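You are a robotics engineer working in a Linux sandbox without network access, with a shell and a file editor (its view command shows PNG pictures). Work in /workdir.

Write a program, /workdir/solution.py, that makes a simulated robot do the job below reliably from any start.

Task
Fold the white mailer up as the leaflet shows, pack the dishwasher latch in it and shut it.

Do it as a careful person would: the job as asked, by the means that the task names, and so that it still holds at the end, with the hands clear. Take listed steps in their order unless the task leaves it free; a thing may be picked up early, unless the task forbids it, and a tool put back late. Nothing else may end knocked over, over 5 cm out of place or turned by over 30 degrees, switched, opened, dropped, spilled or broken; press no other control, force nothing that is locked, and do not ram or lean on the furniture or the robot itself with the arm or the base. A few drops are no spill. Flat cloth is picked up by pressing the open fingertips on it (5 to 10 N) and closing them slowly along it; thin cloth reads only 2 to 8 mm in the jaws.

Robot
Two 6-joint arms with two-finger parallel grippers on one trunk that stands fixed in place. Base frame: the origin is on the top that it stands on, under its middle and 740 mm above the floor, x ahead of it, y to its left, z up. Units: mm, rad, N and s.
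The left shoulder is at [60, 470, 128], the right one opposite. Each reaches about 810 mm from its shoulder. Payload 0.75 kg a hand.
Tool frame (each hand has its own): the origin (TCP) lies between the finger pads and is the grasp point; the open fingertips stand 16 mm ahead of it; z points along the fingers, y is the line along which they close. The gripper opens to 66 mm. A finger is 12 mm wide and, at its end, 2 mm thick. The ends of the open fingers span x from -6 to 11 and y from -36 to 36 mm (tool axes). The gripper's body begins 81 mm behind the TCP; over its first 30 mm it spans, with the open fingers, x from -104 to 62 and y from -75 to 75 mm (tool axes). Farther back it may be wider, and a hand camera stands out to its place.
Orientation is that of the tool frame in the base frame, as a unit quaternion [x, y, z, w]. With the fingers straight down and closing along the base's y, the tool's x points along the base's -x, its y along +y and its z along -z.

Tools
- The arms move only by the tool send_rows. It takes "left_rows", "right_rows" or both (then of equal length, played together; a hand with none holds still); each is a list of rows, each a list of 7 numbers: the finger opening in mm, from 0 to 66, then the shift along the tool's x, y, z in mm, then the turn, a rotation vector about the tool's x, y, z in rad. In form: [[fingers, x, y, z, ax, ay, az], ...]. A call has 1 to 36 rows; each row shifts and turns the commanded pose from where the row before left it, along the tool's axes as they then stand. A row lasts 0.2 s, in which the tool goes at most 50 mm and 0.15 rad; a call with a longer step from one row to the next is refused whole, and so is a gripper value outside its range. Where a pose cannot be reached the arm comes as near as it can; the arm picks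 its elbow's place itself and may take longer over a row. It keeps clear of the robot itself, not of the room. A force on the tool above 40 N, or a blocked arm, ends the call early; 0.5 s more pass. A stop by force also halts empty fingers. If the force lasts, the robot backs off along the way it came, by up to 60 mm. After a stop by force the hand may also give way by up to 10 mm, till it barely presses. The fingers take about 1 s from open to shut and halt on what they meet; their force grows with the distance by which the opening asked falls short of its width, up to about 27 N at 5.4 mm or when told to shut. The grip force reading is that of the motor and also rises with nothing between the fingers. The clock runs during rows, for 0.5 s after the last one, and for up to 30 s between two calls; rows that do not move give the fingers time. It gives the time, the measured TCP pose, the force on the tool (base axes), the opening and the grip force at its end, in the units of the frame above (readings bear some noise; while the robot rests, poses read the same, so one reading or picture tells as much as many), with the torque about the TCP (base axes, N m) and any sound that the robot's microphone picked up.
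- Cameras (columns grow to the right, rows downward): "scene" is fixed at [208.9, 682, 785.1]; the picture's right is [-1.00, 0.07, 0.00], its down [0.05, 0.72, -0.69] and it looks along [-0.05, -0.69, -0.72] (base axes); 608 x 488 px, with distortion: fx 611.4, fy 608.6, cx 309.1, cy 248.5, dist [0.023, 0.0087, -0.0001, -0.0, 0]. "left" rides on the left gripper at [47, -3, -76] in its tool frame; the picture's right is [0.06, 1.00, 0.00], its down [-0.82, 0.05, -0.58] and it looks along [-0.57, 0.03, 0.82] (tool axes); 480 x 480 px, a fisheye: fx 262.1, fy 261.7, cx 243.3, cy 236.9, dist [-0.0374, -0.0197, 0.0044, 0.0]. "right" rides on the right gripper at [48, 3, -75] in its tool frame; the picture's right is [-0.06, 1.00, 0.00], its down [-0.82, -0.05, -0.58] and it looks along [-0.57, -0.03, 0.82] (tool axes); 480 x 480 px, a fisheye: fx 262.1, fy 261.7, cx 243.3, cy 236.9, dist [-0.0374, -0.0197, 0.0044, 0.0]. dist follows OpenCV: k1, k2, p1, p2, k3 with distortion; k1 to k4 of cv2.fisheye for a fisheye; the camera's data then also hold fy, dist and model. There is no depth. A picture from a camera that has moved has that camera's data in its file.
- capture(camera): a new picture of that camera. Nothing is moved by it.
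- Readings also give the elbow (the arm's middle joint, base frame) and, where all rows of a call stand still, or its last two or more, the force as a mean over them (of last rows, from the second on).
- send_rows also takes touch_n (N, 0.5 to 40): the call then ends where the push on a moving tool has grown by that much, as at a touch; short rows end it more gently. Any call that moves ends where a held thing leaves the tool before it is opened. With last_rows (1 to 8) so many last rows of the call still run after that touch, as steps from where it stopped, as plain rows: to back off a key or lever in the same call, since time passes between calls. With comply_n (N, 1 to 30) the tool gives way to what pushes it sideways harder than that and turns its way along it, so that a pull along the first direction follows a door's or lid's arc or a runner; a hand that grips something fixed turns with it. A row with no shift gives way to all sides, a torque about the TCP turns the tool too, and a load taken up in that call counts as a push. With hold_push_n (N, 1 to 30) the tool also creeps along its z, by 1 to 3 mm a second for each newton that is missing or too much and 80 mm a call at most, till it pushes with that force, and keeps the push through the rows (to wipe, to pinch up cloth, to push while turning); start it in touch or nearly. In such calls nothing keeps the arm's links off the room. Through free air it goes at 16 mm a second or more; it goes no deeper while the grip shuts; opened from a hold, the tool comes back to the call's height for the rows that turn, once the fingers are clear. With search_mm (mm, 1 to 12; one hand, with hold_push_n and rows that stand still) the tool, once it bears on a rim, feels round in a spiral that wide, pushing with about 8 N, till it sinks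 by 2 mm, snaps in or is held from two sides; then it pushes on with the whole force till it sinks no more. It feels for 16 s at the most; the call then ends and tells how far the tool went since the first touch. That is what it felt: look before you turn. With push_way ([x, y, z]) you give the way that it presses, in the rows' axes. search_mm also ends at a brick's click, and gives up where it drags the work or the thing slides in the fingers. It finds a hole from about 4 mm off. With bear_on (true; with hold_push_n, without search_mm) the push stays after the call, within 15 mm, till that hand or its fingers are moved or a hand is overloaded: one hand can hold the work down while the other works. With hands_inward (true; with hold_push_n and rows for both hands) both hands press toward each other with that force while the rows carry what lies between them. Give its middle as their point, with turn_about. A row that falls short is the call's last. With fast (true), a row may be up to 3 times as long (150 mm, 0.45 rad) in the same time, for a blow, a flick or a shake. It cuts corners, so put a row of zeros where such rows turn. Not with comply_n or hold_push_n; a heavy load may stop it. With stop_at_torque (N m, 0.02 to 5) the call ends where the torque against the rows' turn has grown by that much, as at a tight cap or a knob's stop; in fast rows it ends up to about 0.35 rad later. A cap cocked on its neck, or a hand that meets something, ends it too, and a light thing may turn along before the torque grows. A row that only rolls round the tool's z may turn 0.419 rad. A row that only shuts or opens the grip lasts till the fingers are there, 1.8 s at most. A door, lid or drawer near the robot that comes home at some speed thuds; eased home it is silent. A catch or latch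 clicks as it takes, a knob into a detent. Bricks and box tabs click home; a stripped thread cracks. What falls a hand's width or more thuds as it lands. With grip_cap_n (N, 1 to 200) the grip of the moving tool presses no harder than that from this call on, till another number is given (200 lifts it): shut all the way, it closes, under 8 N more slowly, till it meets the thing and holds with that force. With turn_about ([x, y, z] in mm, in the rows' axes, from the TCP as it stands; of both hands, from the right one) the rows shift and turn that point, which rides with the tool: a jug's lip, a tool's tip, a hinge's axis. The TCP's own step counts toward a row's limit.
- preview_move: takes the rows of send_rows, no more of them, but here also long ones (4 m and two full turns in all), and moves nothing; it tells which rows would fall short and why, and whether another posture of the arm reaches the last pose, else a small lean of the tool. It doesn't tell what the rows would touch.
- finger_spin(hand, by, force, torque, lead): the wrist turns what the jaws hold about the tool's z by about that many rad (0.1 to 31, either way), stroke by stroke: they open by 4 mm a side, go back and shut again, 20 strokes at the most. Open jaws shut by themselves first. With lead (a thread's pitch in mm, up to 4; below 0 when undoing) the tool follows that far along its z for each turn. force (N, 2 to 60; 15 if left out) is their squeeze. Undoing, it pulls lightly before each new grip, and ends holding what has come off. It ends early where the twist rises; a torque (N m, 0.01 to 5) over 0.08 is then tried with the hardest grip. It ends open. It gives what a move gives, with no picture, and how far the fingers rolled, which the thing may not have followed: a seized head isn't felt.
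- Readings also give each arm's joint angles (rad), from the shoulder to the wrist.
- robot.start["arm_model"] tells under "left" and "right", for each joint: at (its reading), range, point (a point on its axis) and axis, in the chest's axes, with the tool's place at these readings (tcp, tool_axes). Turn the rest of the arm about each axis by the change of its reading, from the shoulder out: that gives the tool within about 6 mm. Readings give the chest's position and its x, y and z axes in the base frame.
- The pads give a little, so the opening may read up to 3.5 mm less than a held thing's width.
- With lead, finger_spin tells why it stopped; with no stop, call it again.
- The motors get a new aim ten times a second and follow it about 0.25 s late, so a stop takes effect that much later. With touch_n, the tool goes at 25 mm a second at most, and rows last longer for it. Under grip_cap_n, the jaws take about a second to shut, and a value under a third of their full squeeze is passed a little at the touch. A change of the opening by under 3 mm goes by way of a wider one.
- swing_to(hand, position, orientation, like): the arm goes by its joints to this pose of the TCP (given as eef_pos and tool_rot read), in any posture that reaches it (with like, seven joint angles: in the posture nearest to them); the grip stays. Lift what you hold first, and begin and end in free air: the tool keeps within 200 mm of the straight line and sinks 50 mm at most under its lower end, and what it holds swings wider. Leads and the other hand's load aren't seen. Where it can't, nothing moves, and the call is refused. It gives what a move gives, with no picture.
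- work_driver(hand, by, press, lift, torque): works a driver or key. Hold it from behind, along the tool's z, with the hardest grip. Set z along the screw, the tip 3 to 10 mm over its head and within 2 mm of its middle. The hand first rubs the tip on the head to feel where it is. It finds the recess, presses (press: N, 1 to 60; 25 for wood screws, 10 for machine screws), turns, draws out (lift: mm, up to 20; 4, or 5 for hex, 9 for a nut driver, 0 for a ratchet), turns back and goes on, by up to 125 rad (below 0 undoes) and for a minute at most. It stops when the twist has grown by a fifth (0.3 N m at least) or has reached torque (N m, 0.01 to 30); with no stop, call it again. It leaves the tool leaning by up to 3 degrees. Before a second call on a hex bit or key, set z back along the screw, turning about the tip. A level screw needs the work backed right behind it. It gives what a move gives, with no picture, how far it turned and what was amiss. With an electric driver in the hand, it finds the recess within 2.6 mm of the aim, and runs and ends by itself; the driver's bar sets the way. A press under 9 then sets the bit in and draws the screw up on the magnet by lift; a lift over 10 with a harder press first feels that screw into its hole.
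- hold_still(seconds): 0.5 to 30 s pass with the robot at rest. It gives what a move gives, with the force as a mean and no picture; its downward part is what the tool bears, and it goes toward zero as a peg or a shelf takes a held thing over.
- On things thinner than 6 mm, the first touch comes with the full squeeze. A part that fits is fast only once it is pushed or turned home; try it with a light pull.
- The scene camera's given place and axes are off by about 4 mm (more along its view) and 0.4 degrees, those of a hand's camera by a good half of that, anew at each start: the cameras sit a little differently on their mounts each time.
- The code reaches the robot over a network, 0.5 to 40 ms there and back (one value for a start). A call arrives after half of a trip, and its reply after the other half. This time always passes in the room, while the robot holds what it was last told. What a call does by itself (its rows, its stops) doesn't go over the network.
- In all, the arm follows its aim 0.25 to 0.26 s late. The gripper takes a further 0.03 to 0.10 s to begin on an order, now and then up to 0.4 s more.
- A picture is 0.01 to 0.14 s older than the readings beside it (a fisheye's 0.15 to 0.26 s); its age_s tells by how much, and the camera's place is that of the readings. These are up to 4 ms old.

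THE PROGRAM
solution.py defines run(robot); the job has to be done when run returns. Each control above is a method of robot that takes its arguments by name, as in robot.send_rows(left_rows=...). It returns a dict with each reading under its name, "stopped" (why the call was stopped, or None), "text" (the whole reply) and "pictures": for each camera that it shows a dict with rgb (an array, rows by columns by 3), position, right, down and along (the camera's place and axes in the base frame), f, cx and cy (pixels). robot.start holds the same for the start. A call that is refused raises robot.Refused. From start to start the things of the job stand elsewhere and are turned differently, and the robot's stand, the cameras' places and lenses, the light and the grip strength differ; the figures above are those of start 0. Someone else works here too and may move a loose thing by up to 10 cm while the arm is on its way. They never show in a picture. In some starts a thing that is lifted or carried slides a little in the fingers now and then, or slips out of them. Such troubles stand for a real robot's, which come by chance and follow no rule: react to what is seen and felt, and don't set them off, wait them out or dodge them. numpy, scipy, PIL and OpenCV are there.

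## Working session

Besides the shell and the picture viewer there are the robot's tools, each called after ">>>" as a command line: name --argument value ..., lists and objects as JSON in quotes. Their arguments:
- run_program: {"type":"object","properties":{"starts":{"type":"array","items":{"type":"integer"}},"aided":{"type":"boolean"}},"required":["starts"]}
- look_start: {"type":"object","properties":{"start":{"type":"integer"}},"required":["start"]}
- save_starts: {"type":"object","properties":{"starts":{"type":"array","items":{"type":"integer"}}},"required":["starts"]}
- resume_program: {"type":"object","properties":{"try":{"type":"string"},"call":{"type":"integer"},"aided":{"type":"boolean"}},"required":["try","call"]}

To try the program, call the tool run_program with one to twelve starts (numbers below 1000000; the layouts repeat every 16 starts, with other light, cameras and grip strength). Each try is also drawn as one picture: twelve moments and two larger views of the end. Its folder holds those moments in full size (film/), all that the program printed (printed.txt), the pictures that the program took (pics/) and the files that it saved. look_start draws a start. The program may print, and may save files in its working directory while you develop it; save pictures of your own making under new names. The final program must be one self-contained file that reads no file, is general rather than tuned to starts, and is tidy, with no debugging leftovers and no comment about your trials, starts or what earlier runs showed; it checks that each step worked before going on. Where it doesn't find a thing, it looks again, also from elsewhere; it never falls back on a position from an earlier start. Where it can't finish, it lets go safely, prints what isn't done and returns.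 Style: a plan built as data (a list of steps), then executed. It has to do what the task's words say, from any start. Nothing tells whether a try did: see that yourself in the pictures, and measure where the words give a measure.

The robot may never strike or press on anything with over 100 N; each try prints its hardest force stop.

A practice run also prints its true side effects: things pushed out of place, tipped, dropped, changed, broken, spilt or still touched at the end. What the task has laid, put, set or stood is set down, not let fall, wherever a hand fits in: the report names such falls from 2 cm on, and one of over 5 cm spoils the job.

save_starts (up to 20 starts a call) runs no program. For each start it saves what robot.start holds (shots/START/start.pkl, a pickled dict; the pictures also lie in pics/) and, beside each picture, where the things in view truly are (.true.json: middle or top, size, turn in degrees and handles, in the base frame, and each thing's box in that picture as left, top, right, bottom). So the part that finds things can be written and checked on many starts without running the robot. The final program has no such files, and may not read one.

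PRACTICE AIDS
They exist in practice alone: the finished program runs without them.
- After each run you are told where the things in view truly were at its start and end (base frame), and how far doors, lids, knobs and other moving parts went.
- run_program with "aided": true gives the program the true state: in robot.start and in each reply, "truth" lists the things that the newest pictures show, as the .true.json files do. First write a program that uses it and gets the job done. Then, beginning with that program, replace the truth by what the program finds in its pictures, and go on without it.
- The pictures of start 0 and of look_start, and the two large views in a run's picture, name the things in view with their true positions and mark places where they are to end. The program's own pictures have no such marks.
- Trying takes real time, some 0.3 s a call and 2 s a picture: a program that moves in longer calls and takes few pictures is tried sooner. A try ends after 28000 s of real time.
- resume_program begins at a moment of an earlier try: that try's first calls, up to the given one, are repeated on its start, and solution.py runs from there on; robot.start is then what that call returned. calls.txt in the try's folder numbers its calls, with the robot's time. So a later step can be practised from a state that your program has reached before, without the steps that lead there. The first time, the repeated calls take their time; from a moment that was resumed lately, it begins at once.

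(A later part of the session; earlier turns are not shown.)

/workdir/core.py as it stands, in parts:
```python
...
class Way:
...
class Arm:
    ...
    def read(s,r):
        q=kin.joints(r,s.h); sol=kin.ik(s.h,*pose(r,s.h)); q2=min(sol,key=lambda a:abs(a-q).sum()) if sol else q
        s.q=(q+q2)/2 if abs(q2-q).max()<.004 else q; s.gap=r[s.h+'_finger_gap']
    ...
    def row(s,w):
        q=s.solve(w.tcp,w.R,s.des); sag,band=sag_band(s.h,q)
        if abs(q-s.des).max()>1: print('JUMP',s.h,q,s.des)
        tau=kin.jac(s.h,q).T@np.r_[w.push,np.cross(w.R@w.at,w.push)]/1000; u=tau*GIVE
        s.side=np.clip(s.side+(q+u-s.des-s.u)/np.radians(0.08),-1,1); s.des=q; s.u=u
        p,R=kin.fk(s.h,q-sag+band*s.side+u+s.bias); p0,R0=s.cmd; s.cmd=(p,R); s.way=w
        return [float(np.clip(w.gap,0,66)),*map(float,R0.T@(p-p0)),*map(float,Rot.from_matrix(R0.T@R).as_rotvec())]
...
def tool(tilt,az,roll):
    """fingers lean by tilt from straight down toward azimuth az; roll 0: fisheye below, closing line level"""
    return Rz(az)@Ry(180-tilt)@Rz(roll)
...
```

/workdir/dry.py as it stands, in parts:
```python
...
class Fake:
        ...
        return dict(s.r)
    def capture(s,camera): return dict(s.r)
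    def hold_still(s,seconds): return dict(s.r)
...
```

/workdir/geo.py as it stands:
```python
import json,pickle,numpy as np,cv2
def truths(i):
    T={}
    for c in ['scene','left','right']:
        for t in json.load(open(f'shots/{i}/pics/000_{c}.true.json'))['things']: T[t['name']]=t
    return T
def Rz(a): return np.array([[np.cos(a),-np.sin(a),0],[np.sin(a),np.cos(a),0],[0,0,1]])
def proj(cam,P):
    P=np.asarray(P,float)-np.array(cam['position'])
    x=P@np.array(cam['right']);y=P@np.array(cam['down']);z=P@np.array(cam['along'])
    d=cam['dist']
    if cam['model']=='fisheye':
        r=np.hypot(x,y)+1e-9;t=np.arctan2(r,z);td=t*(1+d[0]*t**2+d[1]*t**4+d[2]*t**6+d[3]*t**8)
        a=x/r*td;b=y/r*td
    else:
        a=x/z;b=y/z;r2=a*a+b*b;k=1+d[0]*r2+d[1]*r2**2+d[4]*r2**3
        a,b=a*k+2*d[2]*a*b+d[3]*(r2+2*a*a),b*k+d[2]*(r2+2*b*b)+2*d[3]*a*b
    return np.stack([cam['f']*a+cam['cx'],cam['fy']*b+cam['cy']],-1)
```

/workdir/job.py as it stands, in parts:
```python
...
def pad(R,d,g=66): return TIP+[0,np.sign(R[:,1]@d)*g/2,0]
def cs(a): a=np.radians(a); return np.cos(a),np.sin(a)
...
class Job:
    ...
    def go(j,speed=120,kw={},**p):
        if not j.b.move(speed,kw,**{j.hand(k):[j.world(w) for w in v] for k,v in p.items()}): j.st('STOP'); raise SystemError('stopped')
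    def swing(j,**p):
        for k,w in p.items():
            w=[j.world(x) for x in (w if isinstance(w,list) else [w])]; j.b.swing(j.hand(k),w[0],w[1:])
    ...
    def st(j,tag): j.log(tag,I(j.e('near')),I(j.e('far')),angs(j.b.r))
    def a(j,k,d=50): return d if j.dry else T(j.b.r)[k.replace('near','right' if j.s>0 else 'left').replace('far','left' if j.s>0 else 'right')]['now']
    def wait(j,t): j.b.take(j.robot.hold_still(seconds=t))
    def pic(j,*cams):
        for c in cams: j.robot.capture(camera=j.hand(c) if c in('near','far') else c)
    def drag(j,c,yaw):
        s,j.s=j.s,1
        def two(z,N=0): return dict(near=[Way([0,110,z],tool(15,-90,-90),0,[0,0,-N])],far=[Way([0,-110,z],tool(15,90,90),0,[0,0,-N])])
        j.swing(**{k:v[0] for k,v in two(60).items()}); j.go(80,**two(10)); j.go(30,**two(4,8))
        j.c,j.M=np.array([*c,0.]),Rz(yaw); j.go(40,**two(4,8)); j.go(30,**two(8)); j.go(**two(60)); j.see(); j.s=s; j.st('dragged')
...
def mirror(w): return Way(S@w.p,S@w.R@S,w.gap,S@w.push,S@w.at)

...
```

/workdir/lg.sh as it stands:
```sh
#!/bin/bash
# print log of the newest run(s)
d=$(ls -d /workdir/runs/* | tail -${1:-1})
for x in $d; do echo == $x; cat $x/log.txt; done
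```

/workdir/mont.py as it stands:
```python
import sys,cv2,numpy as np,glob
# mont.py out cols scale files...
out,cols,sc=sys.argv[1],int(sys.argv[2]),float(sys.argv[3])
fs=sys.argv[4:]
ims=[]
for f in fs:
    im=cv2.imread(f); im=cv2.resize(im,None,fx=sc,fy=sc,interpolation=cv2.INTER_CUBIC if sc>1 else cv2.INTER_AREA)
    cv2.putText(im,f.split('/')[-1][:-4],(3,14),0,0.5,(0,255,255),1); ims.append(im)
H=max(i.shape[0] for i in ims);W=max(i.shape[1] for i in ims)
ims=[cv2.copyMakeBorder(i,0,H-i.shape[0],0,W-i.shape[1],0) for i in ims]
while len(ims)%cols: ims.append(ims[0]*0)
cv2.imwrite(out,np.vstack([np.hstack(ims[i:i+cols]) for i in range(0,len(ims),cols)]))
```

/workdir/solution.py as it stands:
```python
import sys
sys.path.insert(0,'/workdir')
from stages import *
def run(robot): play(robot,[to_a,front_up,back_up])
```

View /workdir/tmp/a.png

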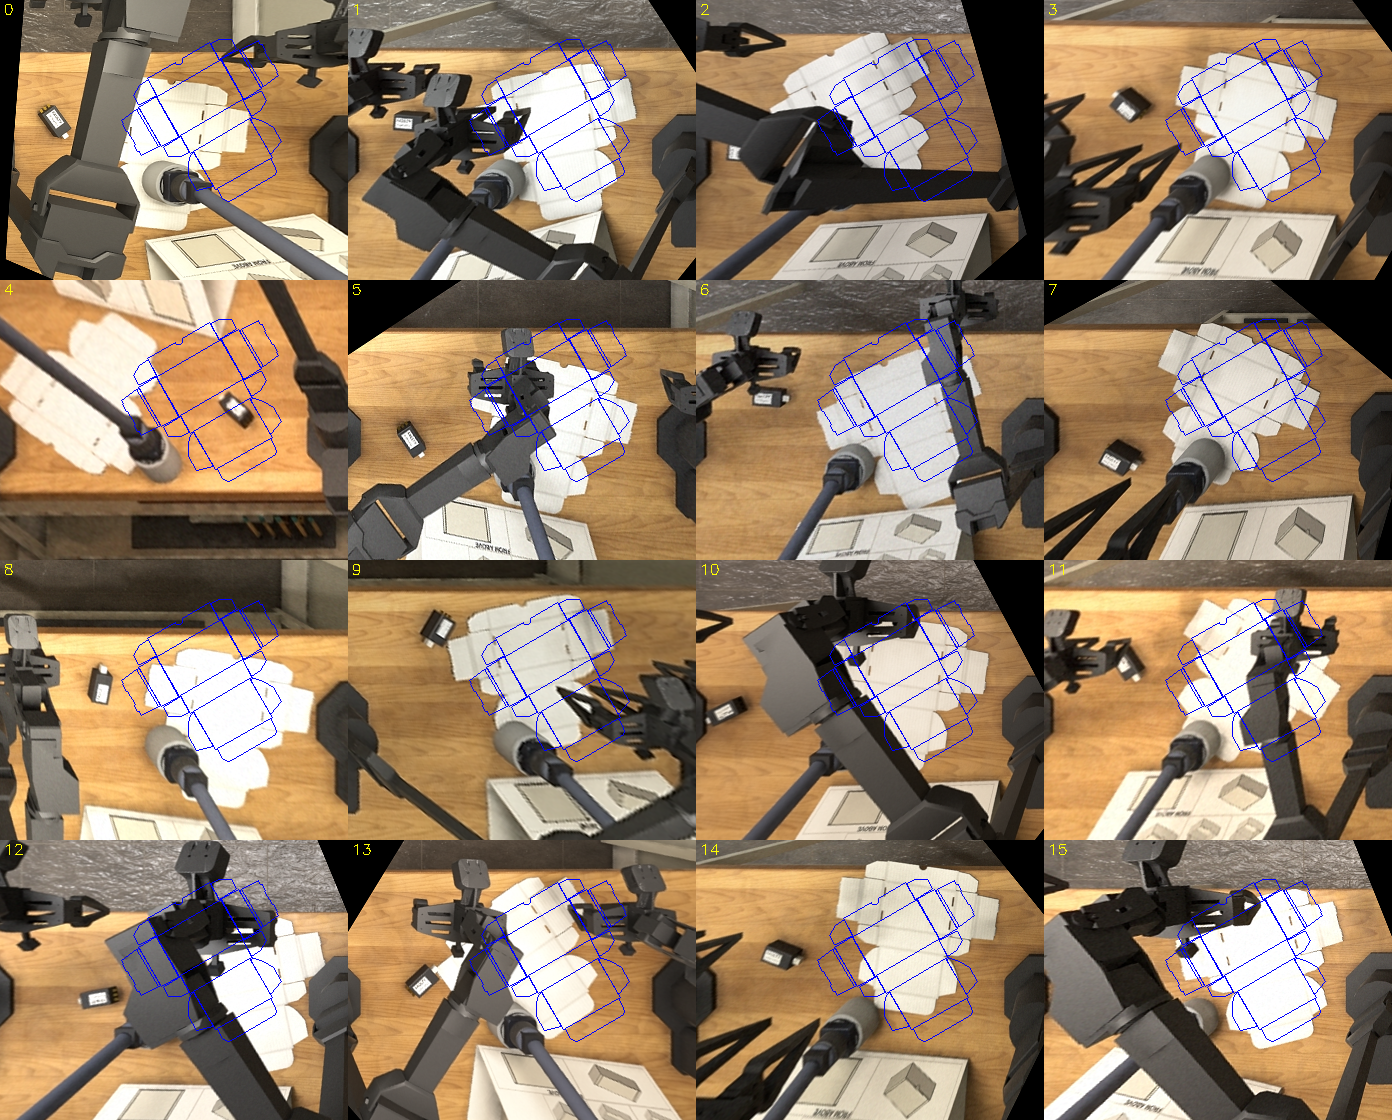

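```bash
cd /workdir && tail -32 tmp/exp017.py; echo ------; tail -32 tmp/exp031.py; cat model.py | head -70
```

```text
    Rl,Rr=tool(15,-90,180),tool(15,90,180)
    def two(z,N=0): return dict(left=[W([0,110,z],Rl,0,[0,0,-N])],right=[W([0,-110,z],Rr,0,[0,0,-N])])
    b.swing('left',two(60)['left'][0]); b.swing('right',two(60)['right'][0]); b.move(**two(10),speed=80); b.move(**two(4,8),speed=30); st('two')
    c,M=np.array([230,-25,0.]),Rz(-3); b.move(**two(4,8),speed=40); st('dragged'); b.move(**two(8),speed=30); b.move(**two(60)); st('free')
    if 'dry' not in b.r: c,M=mframe(b.r)
    b.swing('left',pinch(-2,z=50)); b.swing('right',arc(25,62)); st('above')
    b.move(left=[pinch(-2,z=12),pinch(-2,z=3,dn=20)],right=[arc(10,60),arc(.5,58)],speed=30); st('press')
    b.move(left=[pinch(-2,g=61,gc=0,dn=20)],speed=30,kw=dict(grip_cap_n=10)); st('pinch')
    b.move(left=[pinch(4,g=61,gc=0,dn=20)],speed=30); st('lift')
    b.move(right=[arc(.5,43)],speed=30); st('under')
    b.move(right=[arc(3,43,1)],speed=30); st('touch')
    b.move(left=[pinch(4,g=66,dn=20,x=45.5)],speed=30); st('open')
    for a in (10,20,30,45):
        b.move(right=[arc(a,43,2,1.5,tan=4)],speed=30); st(a)
    b.move(right=[arc(5,43,0,1.5)],speed=30); st('rel')
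    if 'dry' not in b.r and T(b.r)['front wall']['now']<8: return
    Rh=tool(20,-90,180)
    b.move(left=[pinch(0,z=8),pinch(0,z=45,x=45),W([-30,60,40],Rh,66)],speed=80); st('away')
    if 'dry' not in b.r: c,M=mframe(b.r)
    b.move(left=[W([-30,60,10],Rh,66),W([-30,60,3],Rh,66,push=[0,0,-25])],speed=30); st('hold')
    def Rb(f): return blend(Way([0,0,0],Ru),Way([0,0,0],R0),f).R
    for a in (20,40,50,60,70,80):
        b.move(right=[arc(a,40,0,1.5,Rb(max(0,a-30)/50),tan=4)],speed=30); st(a)
    a0=80
    for top in (90,120,140,155,170,185):
        for a in range(a0+10,top+9,10):
            b.move(right=[arc(min(a,top),40,0,1.5,R0,tan=6)],speed=50)
            if a>=top: st(min(a,top))
        if top in(120,170): robot.capture(camera='scene'); robot.capture(camera='right')
        a0=int(top*.4)-5
        b.move(right=[arc(a,40,0,0,R0) for a in range(top,70,-10)]+[arc(a0,55,R=R0)],speed=60); st('released')
    for i in range(2): b.take(robot.hold_still(seconds=10)); st('wait')
------
    j.go(60,near=[side(8,103,6,1,t=15)]); j.st(8)
    j.go(60,near=[side(9,100,4,1,t=50)]); j.st('tilted')
    j.go(60,near=[side(12,85,3,1,t=50)]); j.st('in')
    if j.a('near outer wall')<5: return
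    j.go(60,near=[side(22,60,2,1,t=50)]); j.st(22)
    j.go(60,near=[side(45,44,0,3,t=45)]); j.st(45)
    j.go(80,near=[side(25,44,t=45),side(8,70,t=45),side(5,120,t=40),side(30,140,t=8)]); j.st('rel')
    j.go(far=[holder(0,30,10),holder(0,0,70),holder(40,-95,130)]); j.swing(far=mirror(front(60,110,t=20))); j.go(far=[mirror(front(15,68,t=40))]); j.see()
    Rv=tool(0,-90,-90)
    def back(z,N=0): return holder(-15,-50,z,N,20,60)
    j.go(near=[Way([0,135,130],Rv,66),Way([0,130,90],Rv,0),Way([0,130,24],Rv,0)]); j.go(30,near=[Way([0,132,9],Rv,0,[0,0,-2])]); j.st('seesaw'); j.pic('scene','far')
    j.go(50,far=[mirror(w) for w in(front(6,62,t=40),front(4,42,t=40),front(0,42,dn=2,t=40))]); j.st('under')
    j.go(30,near=[Way([0,130,24],Rv,0)]); j.st('down'); j.s=-1
    j.go(far=[mirror(Way([0,130,130],Rv,0))]); j.swing(far=holder(-15,-110,130,0,20,60)); j.go(far=[back(70),back(20)]); j.go(30,far=[back(10),back(4,25)]); j.st('hold')
    if j.a('front wall')<3: return
    j.go(60,near=[front(10,43,2,4,t=40),front(20,44,2,5,t=40),front(30,45,3,5,t=30)]); j.st(30)
    if j.a('front wall')<15: return
    j.go(60,near=[front(45,46,3,6,t=15),front(60,43,3,7,t=10),front(75,40,2,8,t=5),front(90,40,0,8,t=0)]); j.st(90)
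    def fold(top,T): j.go(60,near=[front(a,40,0,8,t=0) for a in range(60,top,15)]+[front(top,40,0,T,t=0)]); j.st(top)
    def rel(top):
        j.go(60,near=[front(a,40,t=0) for a in range(top,top//2-15,-15)]+[front(top//2-18,42,t=0)]); a=j.a('front wall'); j.wait(5); j.log('  rest',a,j.a('front wall'))
    rel(90); fold(90,8); rel(90); fold(90,8); j.wait(20); j.st('held'); rel(90)
    fold(120,8); rel(120); fold(135,8); rel(135); fold(135,8); j.wait(20); j.st('held'); rel(135)
    fold(138,20); rel(138); fold(138,20); j.wait(10); j.st('held'); rel(138)
    Re=tool(0,180,90)
    def ear(e,r=38,z=24,off=9):
        c,s=cs(e); return Way([60-r*s+off*c,90+r*c+off*s,z],Re,0)
    j.see(); j.go(near=[front(60,70,t=0),Way([100,128,70],Re,0),ear(-15)]); j.st('at ear'); e0=0
    for top in (90,120,140,160,175):
        j.go(60,near=[ear(e) for e in range(e0,top,15)]+[ear(top)]); j.st(top)
        e0=top//2-20; j.go(80,near=[ear(e) for e in range(top,e0,-15)]+[ear(e0)]); j.st('rel')
    j.pic('near')
import numpy as np, cv2
from scipy.spatial.transform import Rotation as Rot
HALF=1.5
def _panels():
    P={}
    def add(name,parent,at,axis,poly): P[name]=dict(parent=parent,at=np.array([*at,HALF],float),axis=np.array([*axis,0],float),poly=np.array(poly,float))
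    def sym(half): return half+[(x,-y) for x,y in half[::-1]]
    add('base',None,(0,0),(0,1),sym([(56.5,90),(56.5,93.4),(-56.5,93.4),(-56.5,90)]))
    notch=[(107-10.3*np.cos(a),10.3*np.sin(a)) for a in np.radians([15,40,65,90])]
    add('front','base',(56.5,0),(0,-1),sym(notch+[(107,90),(56.5,90)]))
    add('back','base',(-56.5,0),(0,1),sym([(-56.5,90),(-107.7,90),(-107.7,82)]))
    add('lid','back',(-107.7,0),(0,1),sym([(-107.7,82),(-218,82),(-218,76.5)]))
    add('tuck','lid',(-218,0),(0,1),sym([(-218,76.5),(-245,76.5),(-253.5,73.5),(-259.5,67.5),(-262,59)]))
    for s,n in((1,'+'),(-1,'-')):
        def m(poly): return [(x,s*y) for x,y in poly][::s]
        ear=[(59.5,90),(104,90),(103,116),(88.5,141),(62.5,141),(59.5,138)]
        add('fear'+n,'front',(0,s*90),(s,0),m(ear))
        add('bear'+n,'back',(0,s*90),(s,0),m([(-x,y) for x,y in ear][::-1]))
        add('outer'+n,'base',(0,s*93.4),(s,0),m([(-57,93.4),(57,93.4),(57,144.4),(-57,144.4)]))
        add('top'+n,'outer'+n,(0,s*144.4),(s,0),m([(-54,144.4),(54,144.4),(54,151.1),(-54,151.1)]))
        add('inner'+n,'top'+n,(0,s*151.1),(s,0),m([(-53.5,151.1),(53.5,151.1),(51,198.5),(40,198.5),(39,201.5),(20,201.5),(19,198.5),(-19,198.5),(-20,201.5),(-39,201.5),(-40,198.5),(-51,198.5)]))
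        add('wing'+n,'lid',(0,s*82),(s,0),m([(-209.5,82),(-109.5,82),(-112,90),(-118,98),(-129,107.5),(-156,123),(-196,123)]))
    return P
PANELS=_panels()
SLOTS=[np.array([(a*18,b*83.5),(a*41,b*83.5),(a*41,b*87.8),(a*18,b*87.8)],float)[::-a*b] for a in(1,-1) for b in(1,-1)]
def frames(ang):
    F={}
    for n,p in PANELS.items():
        if p['parent'] is None: F[n]=(np.eye(3),np.zeros(3)); continue
        R0,t0=F[p['parent']]; R=Rot.from_rotvec(p['axis']*np.radians(ang.get(n,0))).as_matrix()
        F[n]=(R0@R,R0@(p['at']-R@p['at'])+t0)
    return F
def inside(poly,pts):
    x,y=pts[:,0,None],pts[:,1,None]; a=poly; b=np.roll(poly,-1,0)
    with np.errstate(all='ignore'):
        c=((a[:,1]>y)!=(b[:,1]>y))&(x<(b[:,0]-a[:,0])*(y-a[:,1])/(b[:,1]-a[:,1])+a[:,0])
    return c.sum(1)%2==1
def _samples(step=4):
    out=[]
    for k,(n,p) in enumerate(PANELS.items()):
        for poly in [p['poly']]+(SLOTS if n=='base' else []):
            for a,b in zip(poly,np.roll(poly,-1,0)):
                L=np.linalg.norm(b-a)
                if L<2: continue
                t=(b-a)/L; nr=np.array([t[1],-t[0]]); m=max(1,int(L/(step if poly is p['poly'] else step/2)))
                for f in (np.arange(m)+.5)/m:
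                    q=a+f*(b-a); o=(q+0.5*nr)[None]
                    if any(inside(r['poly'],o)[0] for r in PANELS.values()) and poly is p['poly']: continue
                    out.append([k,*q,*t])
    return np.array(out)
SAMPLES=_samples()
def project(cam,P):
    """P in camera axes"""
    x,y,z=P[...,0],P[...,1],P[...,2]; d=cam['dist']
    if cam['model']=='fisheye':
        r=np.hypot(x,y)+1e-9;t=np.minimum(np.arctan2(r,z),1.4);t2=t*t;k=t*(1+t2*(d[0]+t2*(d[1]+t2*(d[2]+t2*d[3]))))/r
        a,b=x*k,y*k
    else:
        z=np.maximum(z,1);a=x/z;b=y/z;r2=a*a+b*b;k=1+d[0]*r2+d[1]*r2**2+d[4]*r2**3
        a,b=a*k+2*d[2]*a*b+d[3]*(r2+2*a*a),b*k+d[2]*(r2+2*b*b)+2*d[3]*a*b
    return np.stack([cam['f']*a+cam['cx'],cam['fy']*b+cam['cy']],-1)
def campose(cam): return np.array(cam['position'],float),np.stack([cam['right'],cam['down'],cam['along']],1)
```

```bash
cd /workdir && cp stages.py tmp/stages037.py && cat > stages.py <<'E'
from job import *
EDGE=408
def wall(a,r=42,T=0,t=35,y=25,g=36,N=0):
    R=tool(t,180,90); c,s=cs(a); u=np.array([c,0,s]); n=np.array([-s,0,c])
    return Way(np.array([56.5,y,1.5])+r*u-1.5*n,R,g,T*n-N*u,pad(R,[1,0,0],g))
def to_edge(j): j.drag((EDGE-107+28,-120),0); j.s=-1; j.go(far=[Way([0,-110,100],tool(15,90,90),0)])
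def front_up(j):
    j.s=-1
    def hold(z,N=0): return Way([-5,-48,z],tool(25,0,180),66,[0,0,-N])
    j.swing(far=hold(90),near=[wall(50,110,t=35),wall(-15,70,t=48),wall(90)])
    j.go(far=[hold(14)],near=[wall(10,75,t=48)]); j.go(40,far=[hold(4,25)],near=[wall(-10,70,t=48)]); j.go(40,near=[wall(-18,43,t=48)]); j.st('under')
    j.go(60,near=[wall(0,t=48,T=2),wall(15,t=48,T=5),wall(30,t=45,T=6)]); j.st(30)
    if j.a('front wall')<15: return False
    def fold(top,T=7): j.go(60,near=[wall(a,T=7) for a in range(50,top,15)]+[wall(top,T=T)]); j.st(top)
    def rel(top):
        j.go(60,near=[wall(a) for a in range(top,top//2-15,-15)]+[wall(top//2-18)]); a=j.a('front wall'); j.wait(5); j.log('  rest',a,j.a('front wall'))
    fold(90); rel(90); fold(90); rel(90); fold(90); j.wait(25); j.st('held'); rel(90)
    fold(120); rel(120); fold(133); rel(133); fold(133); j.wait(25); j.st('held'); rel(133)
    fold(138,20); j.pic('scene','far'); rel(138); fold(138,20); j.wait(10); j.st('held'); rel(138)
    j.go(near=[wall(45,70),wall(55,130)],far=[hold(10),hold(90)]); j.st('free')
E
sed -i 's/\[to_a,front_up,back_up\]/[to_edge,front_up]/' solution.py
python3 - <<'E'
import re
s=open('/workdir/dry.py').read()
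s=s.replace("def capture(s,camera)","def place(s,c,yaw): pass\n    def capture(s,camera)")
open('/workdir/dry.py','w').write(s)
E
python3 dry.py 9
```

```text
Traceback (most recent call last):
  File "/workdir/dry.py", line 36, in <module>
    f=Fake(int(sys.argv[1])); run=runpy.run_path('/workdir/solution.py')['run']; os.chdir('/workdir/tmp'); run(f); print('dry ok',f.n,'calls')
                                                                                                           ~~~^^^
  File "/workdir/solution.py", line 4, in run
    def run(robot): play(robot,[to_edge,front_up])
                    ~~~~^^^^^^^^^^^^^^^^^^^^^^^^^^
  File "/workdir/job.py", line 17, in play
    if s(j) is False: j.log('FAILED'); return
       ~^^^
  File "/workdir/stages.py", line 10, in front_up
    j.swing(far=hold(90),near=[wall(50,110,t=35),wall(-15,70,t=48),wall(90)])
    ~~~~~~~^^^^^^^^^^^^^^^^^^^^^^^^^^^^^^^^^^^^^^^^^^^^^^^^^^^^^^^^^^^^^^^^^^
  File "/workdir/job.py", line 35, in swing
    w=[j.world(x) for x in (w if isinstance(w,list) else [w])]; j.b.swing(j.hand(k),w[0],w[1:])
                                                                ~~~~~~~~~^^^^^^^^^^^^^^^^^^^^^^
  File "/workdir/core.py", line 76, in swing
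    if not sol: raise ValueError(f'{h} cannot reach {w.p}')
                ^^^^^^^^^^^^^^^^^^^^^^^^^^^^^^^^^^^^^^^^^^^
ValueError: right cannot reach [ 457.4 -145.    84.8]
```

```bash
cd /workdir && python3 - <<'E'
s=open('stages.py').read()
s=s.replace("+28,-120)","+28,-140)").replace("Way([-5,-48,z],tool(25,0,180)","Way([-18,-48,z],tool(25,30,180)")
s=s.replace("near=[wall(50,110,t=35),wall(-15,70,t=48),wall(90)]","near=[wall(50,95,t=25),wall(-15,62,t=46),wall(90)]").replace("wall(10,75,t=48)","wall(12,64,t=42)").replace("wall(-10,70,t=48)","wall(-12,62,t=46)").replace("t=48","t=46").replace("wall(55,130)","wall(60,110,t=25)")
open('stages.py','w').write(s)
E
python3 dry.py 9 2>&1 | tail -12
```

```text
  File "/workdir/job.py", line 32, in go
    if not j.b.move(speed,kw,**{j.hand(k):[j.world(w) for w in v] for k,v in p.items()}): j.st('STOP'); raise SystemError('stopped')
           ~~~~~~~~^^^^^^^^^^^^^^^^^^^^^^^^^^^^^^^^^^^^^^^^^^^^^^^^^^^^^^^^^^^^^^^^^^^^^
  File "/workdir/core.py", line 65, in move
    for h,(a,b) in seg.items(): rows[h]+=[s.arm[h].row(blend(a,b,(k+1)/n)) for k in range(n)]
                                          ~~~~~~~~~~~~^^^^^^^^^^^^^^^^^^^^
  File "/workdir/core.py", line 34, in row
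    q=s.solve(w.tcp,w.R,s.des); sag,band=sag_band(s.h,q)
  File "/workdir/core.py", line 31, in solve
    if not sol: raise ValueError(f'{s.h} cannot reach {p}')
                ^^^^^^^^^^^^^^^^^^^^^^^^^^^^^^^^^^^^^^^^^^^
ValueError: right cannot reach [ 445.7 -167.5   37.3]
```

```bash
cd /workdir && sed -i 's/+28,-140)/+24,-165)/; s/Way(\[-18,-48,z\],tool(25,30,180)/Way([-22,-48,z],tool(25,42,180)/' stages.py && python3 dry.py 9 2>&1 | tail -12
```

```text
dry ok 35 calls
```

>>> run_program --starts '[9]' --aided true

```text
start 9: the program ran to its end; ended at 178 s after 49 calls; force stops 0; side effects: none; picture: runs/038_start9/film.png
truly, at the start (base frame, mm): white mailer middle [239.0, -42.0, 2.0], turned 101.0 degrees; dishwasher latch middle [283.0, 200.0, 12.0], turned 150.0 degrees; white mailer inside top [235.0, -43.0, 3.0], turned 101.0 degrees; white mailer left front ear middle [340.0, -138.0, 2.0], turned to -0.0 degrees (shut 90.0, open 0.0); white mailer left outer wall middle [262.0, -159.0, 2.0], turned to -0.0 degrees (shut 90.0, open 0.0); white mailer front wall middle [319.0, -26.0, 2.0], turned to 0.0 degrees (shut 90.0, open 0.0); white mailer left wall top middle [268.0, -187.0, 2.0], turned to 0.0 degrees (shut 90.0, open 0.0); white mailer left inner wall middle [273.0, -215.0, 2.0], turned to 0.0 degrees (shut 90.0, open 0.0); white mailer left back ear middle [182.0, -170.0, 2.0], turned to 0.0 degrees (shut 90.0, open 0.0); white mailer right front ear middle [295.0, 86.0, 2.0], turned to -0.0 degrees (shut 90.0, open 0.0); white mailer back wall middle [158.0, -58.0, 2.0], turned to -0.0 degrees (shut 90.0, open 0.0); white mailer right inner wall middle [204.0, 131.0, 2.0], turned to 0.0 degrees (shut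 90.0, open 0.0); white mailer right wall top middle [209.0, 103.0, 2.0], turned to 0.0 degrees (shut 90.0, open 0.0); white mailer right outer wall middle [215.0, 75.0, 2.0], turned to -0.0 degrees (shut 90.0, open 0.0); white mailer left lid wing middle [98.0, -173.0, 2.0], turned to 0.0 degrees (shut 90.0, open 0.0); white mailer lid middle [79.0, -74.0, 2.0], turned to -0.0 degrees (shut 90.0, open 0.0)
truly, at the end (base frame, mm): white mailer middle [312.0, -158.0, 2.0], turned 89.0 degrees; dishwasher latch middle [283.0, 200.0, 12.0], turned 150.0 degrees; white mailer inside top [308.0, -158.0, 3.0], turned 89.0 degrees; white mailer front wall middle [371.0, -159.0, 27.0], turned to 84.3 degrees (shut 90.0, open 0.0); white mailer right outer wall middle [314.0, -39.0, 2.0], turned to 0.0 degrees (shut 90.0, open 0.0); white mailer back wall middle [230.0, -157.0, 2.0], turned to 0.1 degrees (shut 90.0, open 0.0); white mailer right back ear middle [234.0, -42.0, 2.0], turned to 0.2 degrees (shut 90.0, open 0.0); white mailer right front ear middle [374.0, -45.0, 26.0], turned to -1.3 degrees (shut 90.0, open 0.0); white mailer left front ear middle [370.0, -274.0, 26.0], turned to -1.3 degrees (shut 90.0, open 0.0); white mailer right wall top middle [315.0, -10.0, 2.0], turned to 0.2 degrees (shut 90.0, open 0.0); white mailer right inner wall middle [315.0, 18.0, 2.0], turned to -0.0 degrees (shut 90.0, open 0.0); white mailer right lid wing middle [150.0, -55.0, 2.0], turned to 0.0 degrees (shut 90.0, open 0.0); white mailer lid middle [150.0, -156.0, 2.0], turned to -0.1 degrees (shut 90.0, open 0.0); white mailer left outer wall middle [311.0, -277.0, 2.0], turned to 0.0 degrees (shut 90.0, open 0.0); white mailer left back ear middle [230.0, -272.0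, 2.0], turned to 0.0 degrees (shut 90.0, open 0.0); white mailer left wall top middle [310.0, -306.0, 2.0], turned to 0.1 degrees (shut 90.0, open 0.0)
truly, parts that move: white mailer left front ear turns from 90 (shut) to 0 (open) degrees: -0 at the start, -14.9 to -0 on the way, -1.3 at the end; white mailer left outer wall turns from 90 (shut) to 0 (open) degrees: -0 at the start, -0 to 0.1 on the way, 0 at the end; white mailer front wall turns from 90 (shut) to 0 (open) degrees: 0 at the start, 0 to 141.8 on the way, 84.3 at the end; white mailer left wall top turns from 90 (shut) to 0 (open) degrees: 0 at the start, 0 to 0.1 on the way, 0.1 at the end; white mailer left inner wall turns from 90 (shut) to 0 (open) degrees: 0 at the start, 0 to 0.1 on the way, 0 at the end; white mailer left back ear turns from 90 (shut) to 0 (open) degrees: 0 at the start, 0 to 0 on the way, 0 at the end; white mailer right front ear turns from 90 (shut) to 0 (open) degrees: -0 at the start, -14.9 to 0.1 on the way, -1.3 at the end; white mailer back wall turns from 90 (shut) to 0 (open) degrees: -0 at the start, -0 to 0.7 on the way, 0.1 at the end
```

```bash
cd /workdir && ./lg.sh
```

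```text
== /workdir/runs/038_start9
-- to_edge after call 1
dragged [0 0 -1] [1 -0 0] (318,-157) y1 
-- front_up after call 11
under [-0 0 -1] [-1 -3 -1] (318,-157) y1 
30 [-2 0 -3] [-1 -3 -1] (317,-157) y1 t1 FW=27
90 [-0 4 -3] [-3 -2 -1] (314,-159) y-1 FW=81
  rest 38.7 38.7
90 [-1 2 0] [-3 -2 -1] (314,-159) y-1 FW=83
  rest 41.1 41.1
90 [-2 2 1] [-3 -3 -2] (314,-159) y-1 FW=85
held [-4 2 2] [-4 -2 -1] (313,-159) y-1 FW=86
  rest 49.6 49.6
120 [-0 4 1] [-4 -2 -1] (313,-159) y-1 FW=111
  rest 55.0 55.0
133 [-2 2 1] [-4 -2 -1] (313,-159) y-1 FW=126
  rest 63.1 63.0
133 [-3 1 3] [-4 -2 -1] (313,-159) y-1 FW=127
held [-3 1 2] [-4 -2 -1] (313,-159) y-1 FW=127
  rest 75.5 75.5
138 [-7 0 -1] [-4 -2 -1] (313,-159) y-1 FW=139 LFE=-7 RFE=-7
  rest 78.5 78.4
138 [-7 1 -2] [-4 -2 -1] (313,-159) y-1 FW=140 LFE=-8 RFE=-8
held [-7 1 -3] [-4 -2 -1] (313,-159) y-1 FW=142 LFE=-15 RFE=-15
  rest 84.3 84.3
free [-1 -1 0] [-3 1 -2] (312,-158) y-1 FW=84
-- end after call 49
```

```bash
cd /workdir
python3 - <<'E'
s=open('stages.py').read()
i=s.index("    fold(90); rel(90)")
s=s[:i]+'''    fold(115); rel(115)
    for t in (1,2,4):
        fold(115)
        for k in range(t): j.wait(30)
        j.st('held'); rel(115)
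    fold(138); rel(138)
    j.go(near=[wall(55,70),wall(65,100,t=20)],far=[hold(10),hold(90)]); j.st('free')
def grip(a,r=36,g=0,up=0,y=22,tip=0):
    c,s=cs(a); return Way([56.5+r*c,y,1.5+r*s+up],tool(90-a+tip,180,90),g,at=(0,0,0))
def carry(j,c,yaw):
    a=j.a('front wall',80); j.go(near=[grip(a,85,40),grip(a,g=40)]); j.go(near=[grip(a)]); j.go(40,near=[grip(a,up=8)]); j.st('lifted')
    j.c,j.M=np.array([*c,0.]),Rz(yaw); j.go(80,near=[grip(a,up=8)]); j.go(30,near=[grip(a)]); j.go(near=[grip(a,g=40),grip(a,85,40)]); j.st('carried')
def to_a(j): j.s=-1; carry(j,(215,-110),40)
def peg(a,r=112,y=90,t=58,g=None,T=0,off=0):
    g=np.interp(a,[20,80],[66,30]) if g is None else g
    R=tool(t,-90,-90)@Rz(min(max(a,0),90)); c,s=cs(a); n=np.array([s,0,c]); slope=np.tan(np.arcsin(np.cos(np.radians(t))*max(c,0)))
    return Way(np.array([-56.5-r*c,y,1.5+r*s])-n*(1.5+(123-y)*slope+off),R,g,T*n,pad(R,-n,g))
def back_up(j):
    j.s=-1; a=j.a('front wall',80)
    def far(**k): return mirror(grip(a,**k))
    def low(y,z): w=peg(0); w.p=np.array([-168,y,z]); return w
    j.go(near=[Way([30,130,150],grip(a).R,66)]); j.swing(near=[low(140,60),low(140,12)]+[peg(x) for x in range(20,140,20)],far=far(r=110,g=40))
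    j.go(near=[low(140,12)],far=[far(g=40)]); j.go(far=[far()]); j.go(40,far=[far(up=20,tip=6)]); j.st('lifted'); j.pic('scene','near')
    j.go(60,near=[low(90,12)]); j.go(40,far=[far()]); j.st('down'); j.go(far=[far(g=40),far(r=85,g=40)])
    def hold(z,N=0): return Way([10,-45,z],tool(20,80,180),40,[0,0,-N])
    j.go(far=[hold(80),hold(20)]); j.go(30,far=[hold(4,25)]); j.st('hold')
    if j.a('back wall')<3: return False
    for x in (20,40,60,80): j.go(60,near=[peg(x,T=2)]); j.st(x)
    j.pic('scene','near')
def back_over(j):
    j.s=-1
    def hold(z,N=0,y=-108): return Way([15,y,z],tool(25,90,180),40,[0,0,-N])
    j.go(far=[hold(15,y=-45),hold(25)]); j.go(30,far=[hold(10),hold(4,25)]); j.st('hold')
    for x in (100,115,130,145): j.go(60,near=[peg(x,T=3)]); j.st(x)
    j.pic('scene','near'); j.wait(30)
    j.go(60,near=[peg(x) for x in (130,110,90,70,55)]); j.st('rel'); j.go(near=[peg(55,y=160)],far=[hold(10),hold(100)]); j.st('free')
'''
open('stages.py','w').write(s)
E
sed -i 's/\[to_edge,front_up\]/[to_edge,front_up,to_a,back_up,back_over]/' solution.py; python3 dry.py 9 2>&1 | tail -12
python3 -c "
from stages import *
for a in (0,45,90): w=peg(a); print(a,w.p,w.R[:,1],w.R[:,0],w.at)"
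```

```text
call 33 hands near -34 L.rail-R.wrist
call 34 hands near -32 L.rail-R.wrist
call 35 hands near -34 L.rail-R.wrist
call 36 hands near -27 L.eye-R.wrist
dry ok 59 calls
0 [-168.5   90.   -20.6] [ 0.   0.5 -0.8] [-1. -0. -0.] [ 2.5 33.  16. ]
45 [-146.2   90.    70.2] [ 0.7  0.4 -0.6] [-0.7  0.4 -0.6] [  2.5 -25.5  16. ]
90 [-58.   90.  113.5] [1. 0. 0.] [-0.   0.5 -0.8] [  2.5 -15.   16. ]
```

```bash
cd /workdir && sed -i 's/@Rz(min(max(a,0),90))/@Rz(-min(max(a,0),90))/; s/far=\[hold(10),hold(90)\]); j.st(.free.)/far=[hold(10),hold(90),Way([-60,-200,120],hold(0).R,66)]); j.st("free")/' stages.py && python3 dry.py 9 2>&1 | tail -12
```

```text
dry ok 59 calls
```

>>> run_program --starts '[9]' --aided true

```text
start 9: the program ran to its end; ended at 333 s after 62 calls; force stops 0; side effects: none; picture: runs/039_start9/film.png
truly, at the start (base frame, mm): white mailer middle [239.0, -42.0, 2.0], turned 101.0 degrees; dishwasher latch middle [283.0, 200.0, 12.0], turned 150.0 degrees; white mailer inside top [235.0, -43.0, 3.0], turned 101.0 degrees; white mailer left front ear middle [340.0, -138.0, 2.0], turned to -0.0 degrees (shut 90.0, open 0.0); white mailer left outer wall middle [262.0, -159.0, 2.0], turned to -0.0 degrees (shut 90.0, open 0.0); white mailer front wall middle [319.0, -26.0, 2.0], turned to 0.0 degrees (shut 90.0, open 0.0); white mailer left wall top middle [268.0, -187.0, 2.0], turned to 0.0 degrees (shut 90.0, open 0.0); white mailer left inner wall middle [273.0, -215.0, 2.0], turned to 0.0 degrees (shut 90.0, open 0.0); white mailer left back ear middle [182.0, -170.0, 2.0], turned to 0.0 degrees (shut 90.0, open 0.0); white mailer right front ear middle [295.0, 86.0, 2.0], turned to -0.0 degrees (shut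 90.0, open 0.0); white mailer back wall middle [158.0, -58.0, 2.0], turned to -0.0 degrees (shut 90.0, open 0.0); white mailer right inner wall middle [204.0, 131.0, 2.0], turned to 0.0 degrees (shut 90.0, open 0.0); white mailer right wall top middle [209.0, 103.0, 2.0], turned to 0.0 degrees (shut 90.0, open 0.0); white mailer right outer wall middle [215.0, 75.0, 2.0], turned to -0.0 degrees (shut 90.0, open 0.0); white mailer left lid wing middle [98.0, -173.0, 2.0], turned to 0.0 degrees (shut 90.0, open 0.0); white mailer lid middle [79.0, -74.0, 2.0], turned to -0.0 degrees (shut 90.0, open 0.0)
truly, at the end (base frame, mm): white mailer middle [216.0, -112.0, 2.0], turned 130.0 degrees; dishwasher latch middle [283.0, 200.0, 12.0], turned 150.0 degrees; white mailer inside top [213.0, -115.0, 3.0], turned 130.0 degrees; white mailer left lid wing middle [155.0, -295.0, 2.0], turned to 0.1 degrees (shut 90.0, open 0.0); white mailer right front ear middle [193.0, 18.0, 24.0], turned to 0.1 degrees (shut 90.0, open 0.0); white mailer front wall middle [267.0, -69.0, 25.0], turned to 65.8 degrees (shut 90.0, open 0.0); white mailer right outer wall middle [139.0, -21.0, 2.0], turned to 0.2 degrees (shut 90.0, open 0.0); white mailer lid middle [92.0, -217.0, 2.0], turned to 0.6 degrees (shut 90.0, open 0.0); white mailer left back ear middle [228.0, -252.0, 2.0], turned to 0.5 degrees (shut 90.0, open 0.0); white mailer right wall top middle [120.0, 1.0, 2.0], turned to 0.1 degrees (shut 90.0, open 0.0); white mailer tuck flap middle [33.0, -266.0, 3.0], turned to 0.1 degrees (shut 90.0, open 0.0); white mailer back wall middle [153.0, -165.0, 2.0], turned to 0.2 degrees (shut 90.0, open 0.0); white mailer right inner wall middle [102.0, 22.0, 2.0], turned to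 -0.0 degrees (shut 90.0, open 0.0); white mailer right back ear middle [80.0, -77.0, 2.0], turned to 0.6 degrees (shut 90.0, open 0.0); white mailer left outer wall middle [292.0, -203.0, 2.0], turned to 0.4 degrees (shut 90.0, open 0.0); white mailer left front ear middle [340.0, -157.0, 24.0], turned to 0.0 degrees (shut 90.0, open 0.0)
truly, parts that move: white mailer left front ear turns from 90 (shut) to 0 (open) degrees: -0 at the start, -0 to -0 on the way, 0 at the end; white mailer left outer wall turns from 90 (shut) to 0 (open) degrees: -0 at the start, -0 to 0.5 on the way, 0.4 at the end; white mailer front wall turns from 90 (shut) to 0 (open) degrees: 0 at the start, 0 to 129.3 on the way, 65.8 at the end; white mailer left wall top turns from 90 (shut) to 0 (open) degrees: 0 at the start, 0 to 0.1 on the way, 0.1 at the end; white mailer left inner wall turns from 90 (shut) to 0 (open) degrees: 0 at the start, 0 to 0 on the way, -0 at the end; white mailer left back ear turns from 90 (shut) to 0 (open) degrees: 0 at the start, 0 to 0.5 on the way, 0.5 at the end; white mailer right front ear turns from 90 (shut) to 0 (open) degrees: -0 at the start, -0 to 0.1 on the way, 0.1 at the end; white mailer back wall turns from 90 (shut) to 0 (open) degrees: -0 at the start, -0 to 1.5 on the way, 0.2 at the end
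JUMP left [ 1.3  0.5  1.3 -0.   1.1 -2.6] [ 1.2  0.5  1.3 -3.  -1.1  0.4]
```

```bash
cd /workdir && ./lg.sh
```

```text
== /workdir/runs/039_start9
-- to_edge after call 1
dragged [0 1 -0] [1 0 -0] (317,-157) y1 
-- front_up after call 11
under [-0 0 -1] [-3 -2 -1] (317,-157) y1 
30 [-2 0 -3] [-3 -2 -1] (317,-157) y1 t1 FW=27
115 [1 5 -1] [-6 -2 -1] (312,-159) y-1 FW=105
  rest 51.7 51.7
115 [0 4 -0] [-6 -2 -2] (312,-159) y-1 FW=106
held [-2 4 0] [-6 -2 -2] (312,-159) y-2 FW=107
  rest 62.8 62.8
115 [-2 2 0] [-6 -2 -2] (312,-159) y-2 FW=108
held [-4 3 1] [-7 -2 -2] (311,-160) y-2 FW=109
  rest 64.0 64.0
115 [-2 3 -1] [-7 -2 -2] (311,-160) y-2 FW=107
held [-3 4 2] [-7 -2 -2] (310,-160) y-2 FW=107
  rest 64.0 64.0
138 [-2 2 2] [-7 -2 -2] (310,-160) y-2 FW=129
  rest 68.2 68.2
free [-2 0 -1] [1 1 -1] (310,-160) y-2 FW=68
-- to_a after call 42
lifted [-3 -1 0] [1 -0 -1] (309,-159) y-2 t2 FW=66
carried [-0 0 -1] [1 -0 -0] (213,-110) y40 FW=67
-- back_up after call 48
lifted [-2 -1 -1] [-0 -2 -3] (212,-112) y40 t4 FW=58
down [-3 -2 -0] [-0 0 1] (216,-113) y40 t2 FW=66
hold [-3 -2 -1] [33 -10 37] (216,-112) y40 FW=66
FAILED
```

```bash
cd /workdir && ls runs/039_start9/pics | tail -4; python3 mont.py tmp/m.png 2 1 $(ls runs/039_start9/pics/*.png | tail -2)
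```

```text
073_scene.json
073_scene.png
074_right.json
074_right.png
```

View /workdir/tmp/m.png

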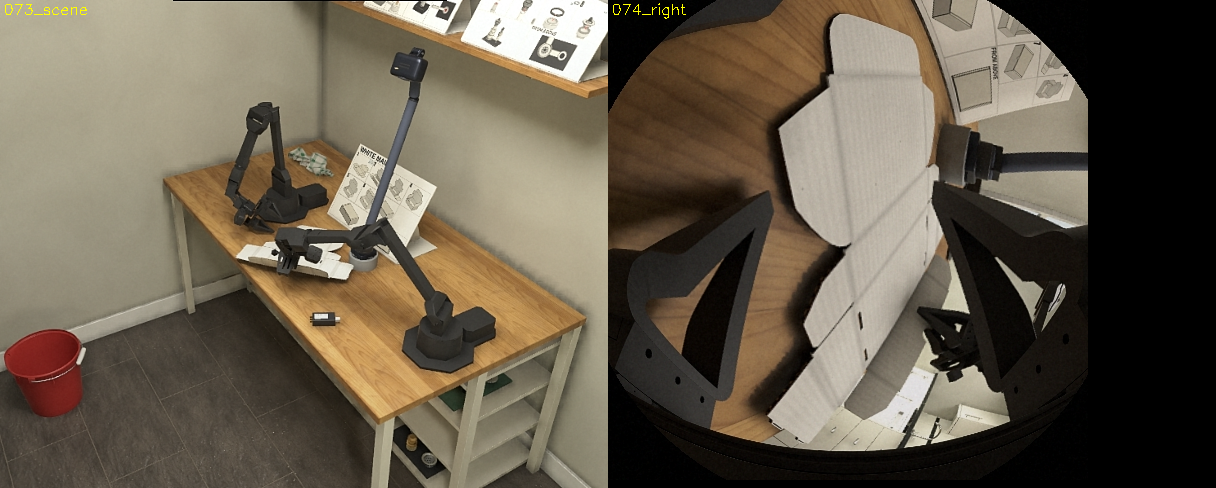

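```bash
cd /workdir
python3 - <<'E'
s=open('stages.py').read()
i=s.index("    def fold(top"); k=s.index("    j.go(near=[wall(55,70)")
s=s[:i]+'''    j.go(60,near=[wall(a,T=7) for a in range(50,146,15)]+[wall(148,T=10)]); j.st(148); j.wait(25); j.st('held')
    j.go(60,near=[wall(a) for a in range(140,60,-15)]); j.st('rel')
'''+s[k:]
s=s.replace("j.go(40,far=[far(up=20,tip=6)])","j.go(40,far=[mirror(grip(a-25,up=3))])")
s=s.replace("far=far(r=110,g=40))","far=[far(r=110,g=40),far(),mirror(grip(a-25))])")
s=s.replace("j.go(far=[hold(80),hold(20)])","j.swing(far=[hold(100),hold(4)]); j.go(far=[hold(20)])")
open('stages.py','w').write(s)
s=open('core.py').read()
s=s.replace("if abs(q-s.des).max()>1: print('JUMP',s.h,q,s.des)","if abs(q-s.des).max()>1: raise SystemError(f'JUMP {s.h} {q} {s.des}')")
open('core.py','w').write(s)
E
python3 dry.py 9 2>&1 | tail -12; cat tmp/log.txt | grep ERR
```

```text
dry ok 52 calls
```

>>> run_program --starts '[9]' --aided true

```text
start 9: the program ran to its end; ended at 107 s after 44 calls; force stops 0; side effects: mailer is still touched; picture: runs/040_start9/film.png
truly, at the start (base frame, mm): white mailer middle [239.0, -42.0, 2.0], turned 101.0 degrees; dishwasher latch middle [283.0, 200.0, 12.0], turned 150.0 degrees; white mailer inside top [235.0, -43.0, 3.0], turned 101.0 degrees; white mailer left front ear middle [340.0, -138.0, 2.0], turned to -0.0 degrees (shut 90.0, open 0.0); white mailer left outer wall middle [262.0, -159.0, 2.0], turned to -0.0 degrees (shut 90.0, open 0.0); white mailer front wall middle [319.0, -26.0, 2.0], turned to 0.0 degrees (shut 90.0, open 0.0); white mailer left wall top middle [268.0, -187.0, 2.0], turned to 0.0 degrees (shut 90.0, open 0.0); white mailer left inner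 wall middle [273.0, -215.0, 2.0], turned to 0.0 degrees (shut 90.0, open 0.0); white mailer left back ear middle [182.0, -170.0, 2.0], turned to 0.0 degrees (shut 90.0, open 0.0); white mailer right front ear middle [295.0, 86.0, 2.0], turned to -0.0 degrees (shut 90.0, open 0.0); white mailer back wall middle [158.0, -58.0, 2.0], turned to -0.0 degrees (shut 90.0, open 0.0); white mailer right inner wall middle [204.0, 131.0, 2.0], turned to 0.0 degrees (shut 90.0, open 0.0); white mailer right wall top middle [209.0, 103.0, 2.0], turned to 0.0 degrees (shut 90.0, open 0.0); white mailer right outer wall middle [215.0, 75.0, 2.0], turned to -0.0 degrees (shut 90.0, open 0.0); white mailer left lid wing middle [98.0, -173.0, 2.0], turned to 0.0 degrees (shut 90.0, open 0.0); white mailer lid middle [79.0, -74.0, 2.0], turned to -0.0 degrees (shut 90.0, open 0.0)
truly, at the end (base frame, mm): white mailer middle [212.0, -109.0, 2.0], turned 130.0 degrees; dishwasher latch middle [283.0, 200.0, 12.0], turned 150.0 degrees; white mailer inside top [209.0, -112.0, 3.0], turned 130.0 degrees; white mailer left lid wing middle [150.0, -291.0, 2.0], turned to 0.1 degrees (shut 90.0, open 0.0); white mailer right outer wall middle [136.0, -17.0, 2.0], turned to 0.3 degrees (shut 90.0, open 0.0); white mailer right front ear middle [186.0, 18.0, 25.0], turned to -0.7 degrees (shut 90.0, open 0.0); white mailer front wall middle [259.0, -71.0, 26.0], turned to 81.5 degrees (shut 90.0, open 0.0); white mailer right wall top middle [118.0, 5.0, 2.0], turned to 0.3 degrees (shut 90.0, open 0.0); white mailer lid middle [87.0, -213.0, 2.0], turned to 0.1 degrees (shut 90.0, open 0.0); white mailer left back ear middle [223.0, -249.0, 2.0], turned to 0.3 degrees (shut 90.0, open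 0.0); white mailer right back ear middle [77.0, -72.0, 2.0], turned to 0.3 degrees (shut 90.0, open 0.0); white mailer back wall middle [149.0, -161.0, 2.0], turned to 0.0 degrees (shut 90.0, open 0.0); white mailer right inner wall middle [100.0, 27.0, 2.0], turned to -0.0 degrees (shut 90.0, open 0.0); white mailer tuck flap middle [28.0, -262.0, 2.0], turned to 0.1 degrees (shut 90.0, open 0.0); white mailer left outer wall middle [288.0, -201.0, 2.0], turned to 0.3 degrees (shut 90.0, open 0.0); white mailer left front ear middle [332.0, -159.0, 25.0], turned to -0.7 degrees (shut 90.0, open 0.0)
truly, parts that move: white mailer left front ear turns from 90 (shut) to 0 (open) degrees: -0 at the start, -9.1 to -0 on the way, -0.7 at the end; white mailer left outer wall turns from 90 (shut) to 0 (open) degrees: -0 at the start, -0 to 0.3 on the way, 0.3 at the end; white mailer front wall turns from 90 (shut) to 0 (open) degrees: 0 at the start, 0 to 139 on the way, 81.5 at the end; white mailer left wall top turns from 90 (shut) to 0 (open) degrees: 0 at the start, 0 to 0.1 on the way, 0.1 at the end; white mailer left inner wall turns from 90 (shut) to 0 (open) degrees: 0 at the start, 0 to 0 on the way, -0 at the end; white mailer left back ear turns from 90 (shut) to 0 (open) degrees: 0 at the start, 0 to 0.3 on the way, 0.3 at the end; white mailer right front ear turns from 90 (shut) to 0 (open) degrees: -0 at the start, -9.1 to 0.1 on the way, -0.7 at the end; white mailer back wall turns from 90 (shut) to 0 (open) degrees: -0 at the start, -0 to 1.5 on the way, 0 at the end
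```

```bash
cd /workdir && ./lg.sh
```

```text
== /workdir/runs/040_start9
-- to_edge after call 1
dragged [-0 0 -1] [1 0 -0] (317,-156) y2 
-- front_up after call 11
under [-0 -0 -0] [-2 -3 -1] (317,-156) y1 
30 [-2 1 -4] [-2 -3 -1] (316,-157) y1 t1 FW=26
148 [0 3 3] [-5 -1 -1] (312,-159) y-1 FW=137 LFE=-3 RFE=-3
held [-1 3 2] [-5 -1 -1] (311,-159) y-1 FW=139 LFE=-9 RFE=-9
rel [-0 1 -1] [-5 -1 -1] (311,-159) y-1 FW=83
free [-0 1 -0] [1 1 -2] (311,-158) y-1 FW=83
-- to_a after call 23
lifted [-1 0 -1] [1 -0 -1] (311,-158) y-1 t2 FW=81
carried [0 -1 0] [2 0 -1] (213,-109) y40 FW=82
-- back_up after call 29
lifted [-2 -1 -0] [1 0 -2] (213,-109) y40 FW=57
down [-3 -1 -0] [-1 -0 -0] (212,-110) y40 FW=81
hold [-4 -2 -0] [3 -5 -2] (212,-109) y40 FW=82
FAILED
```

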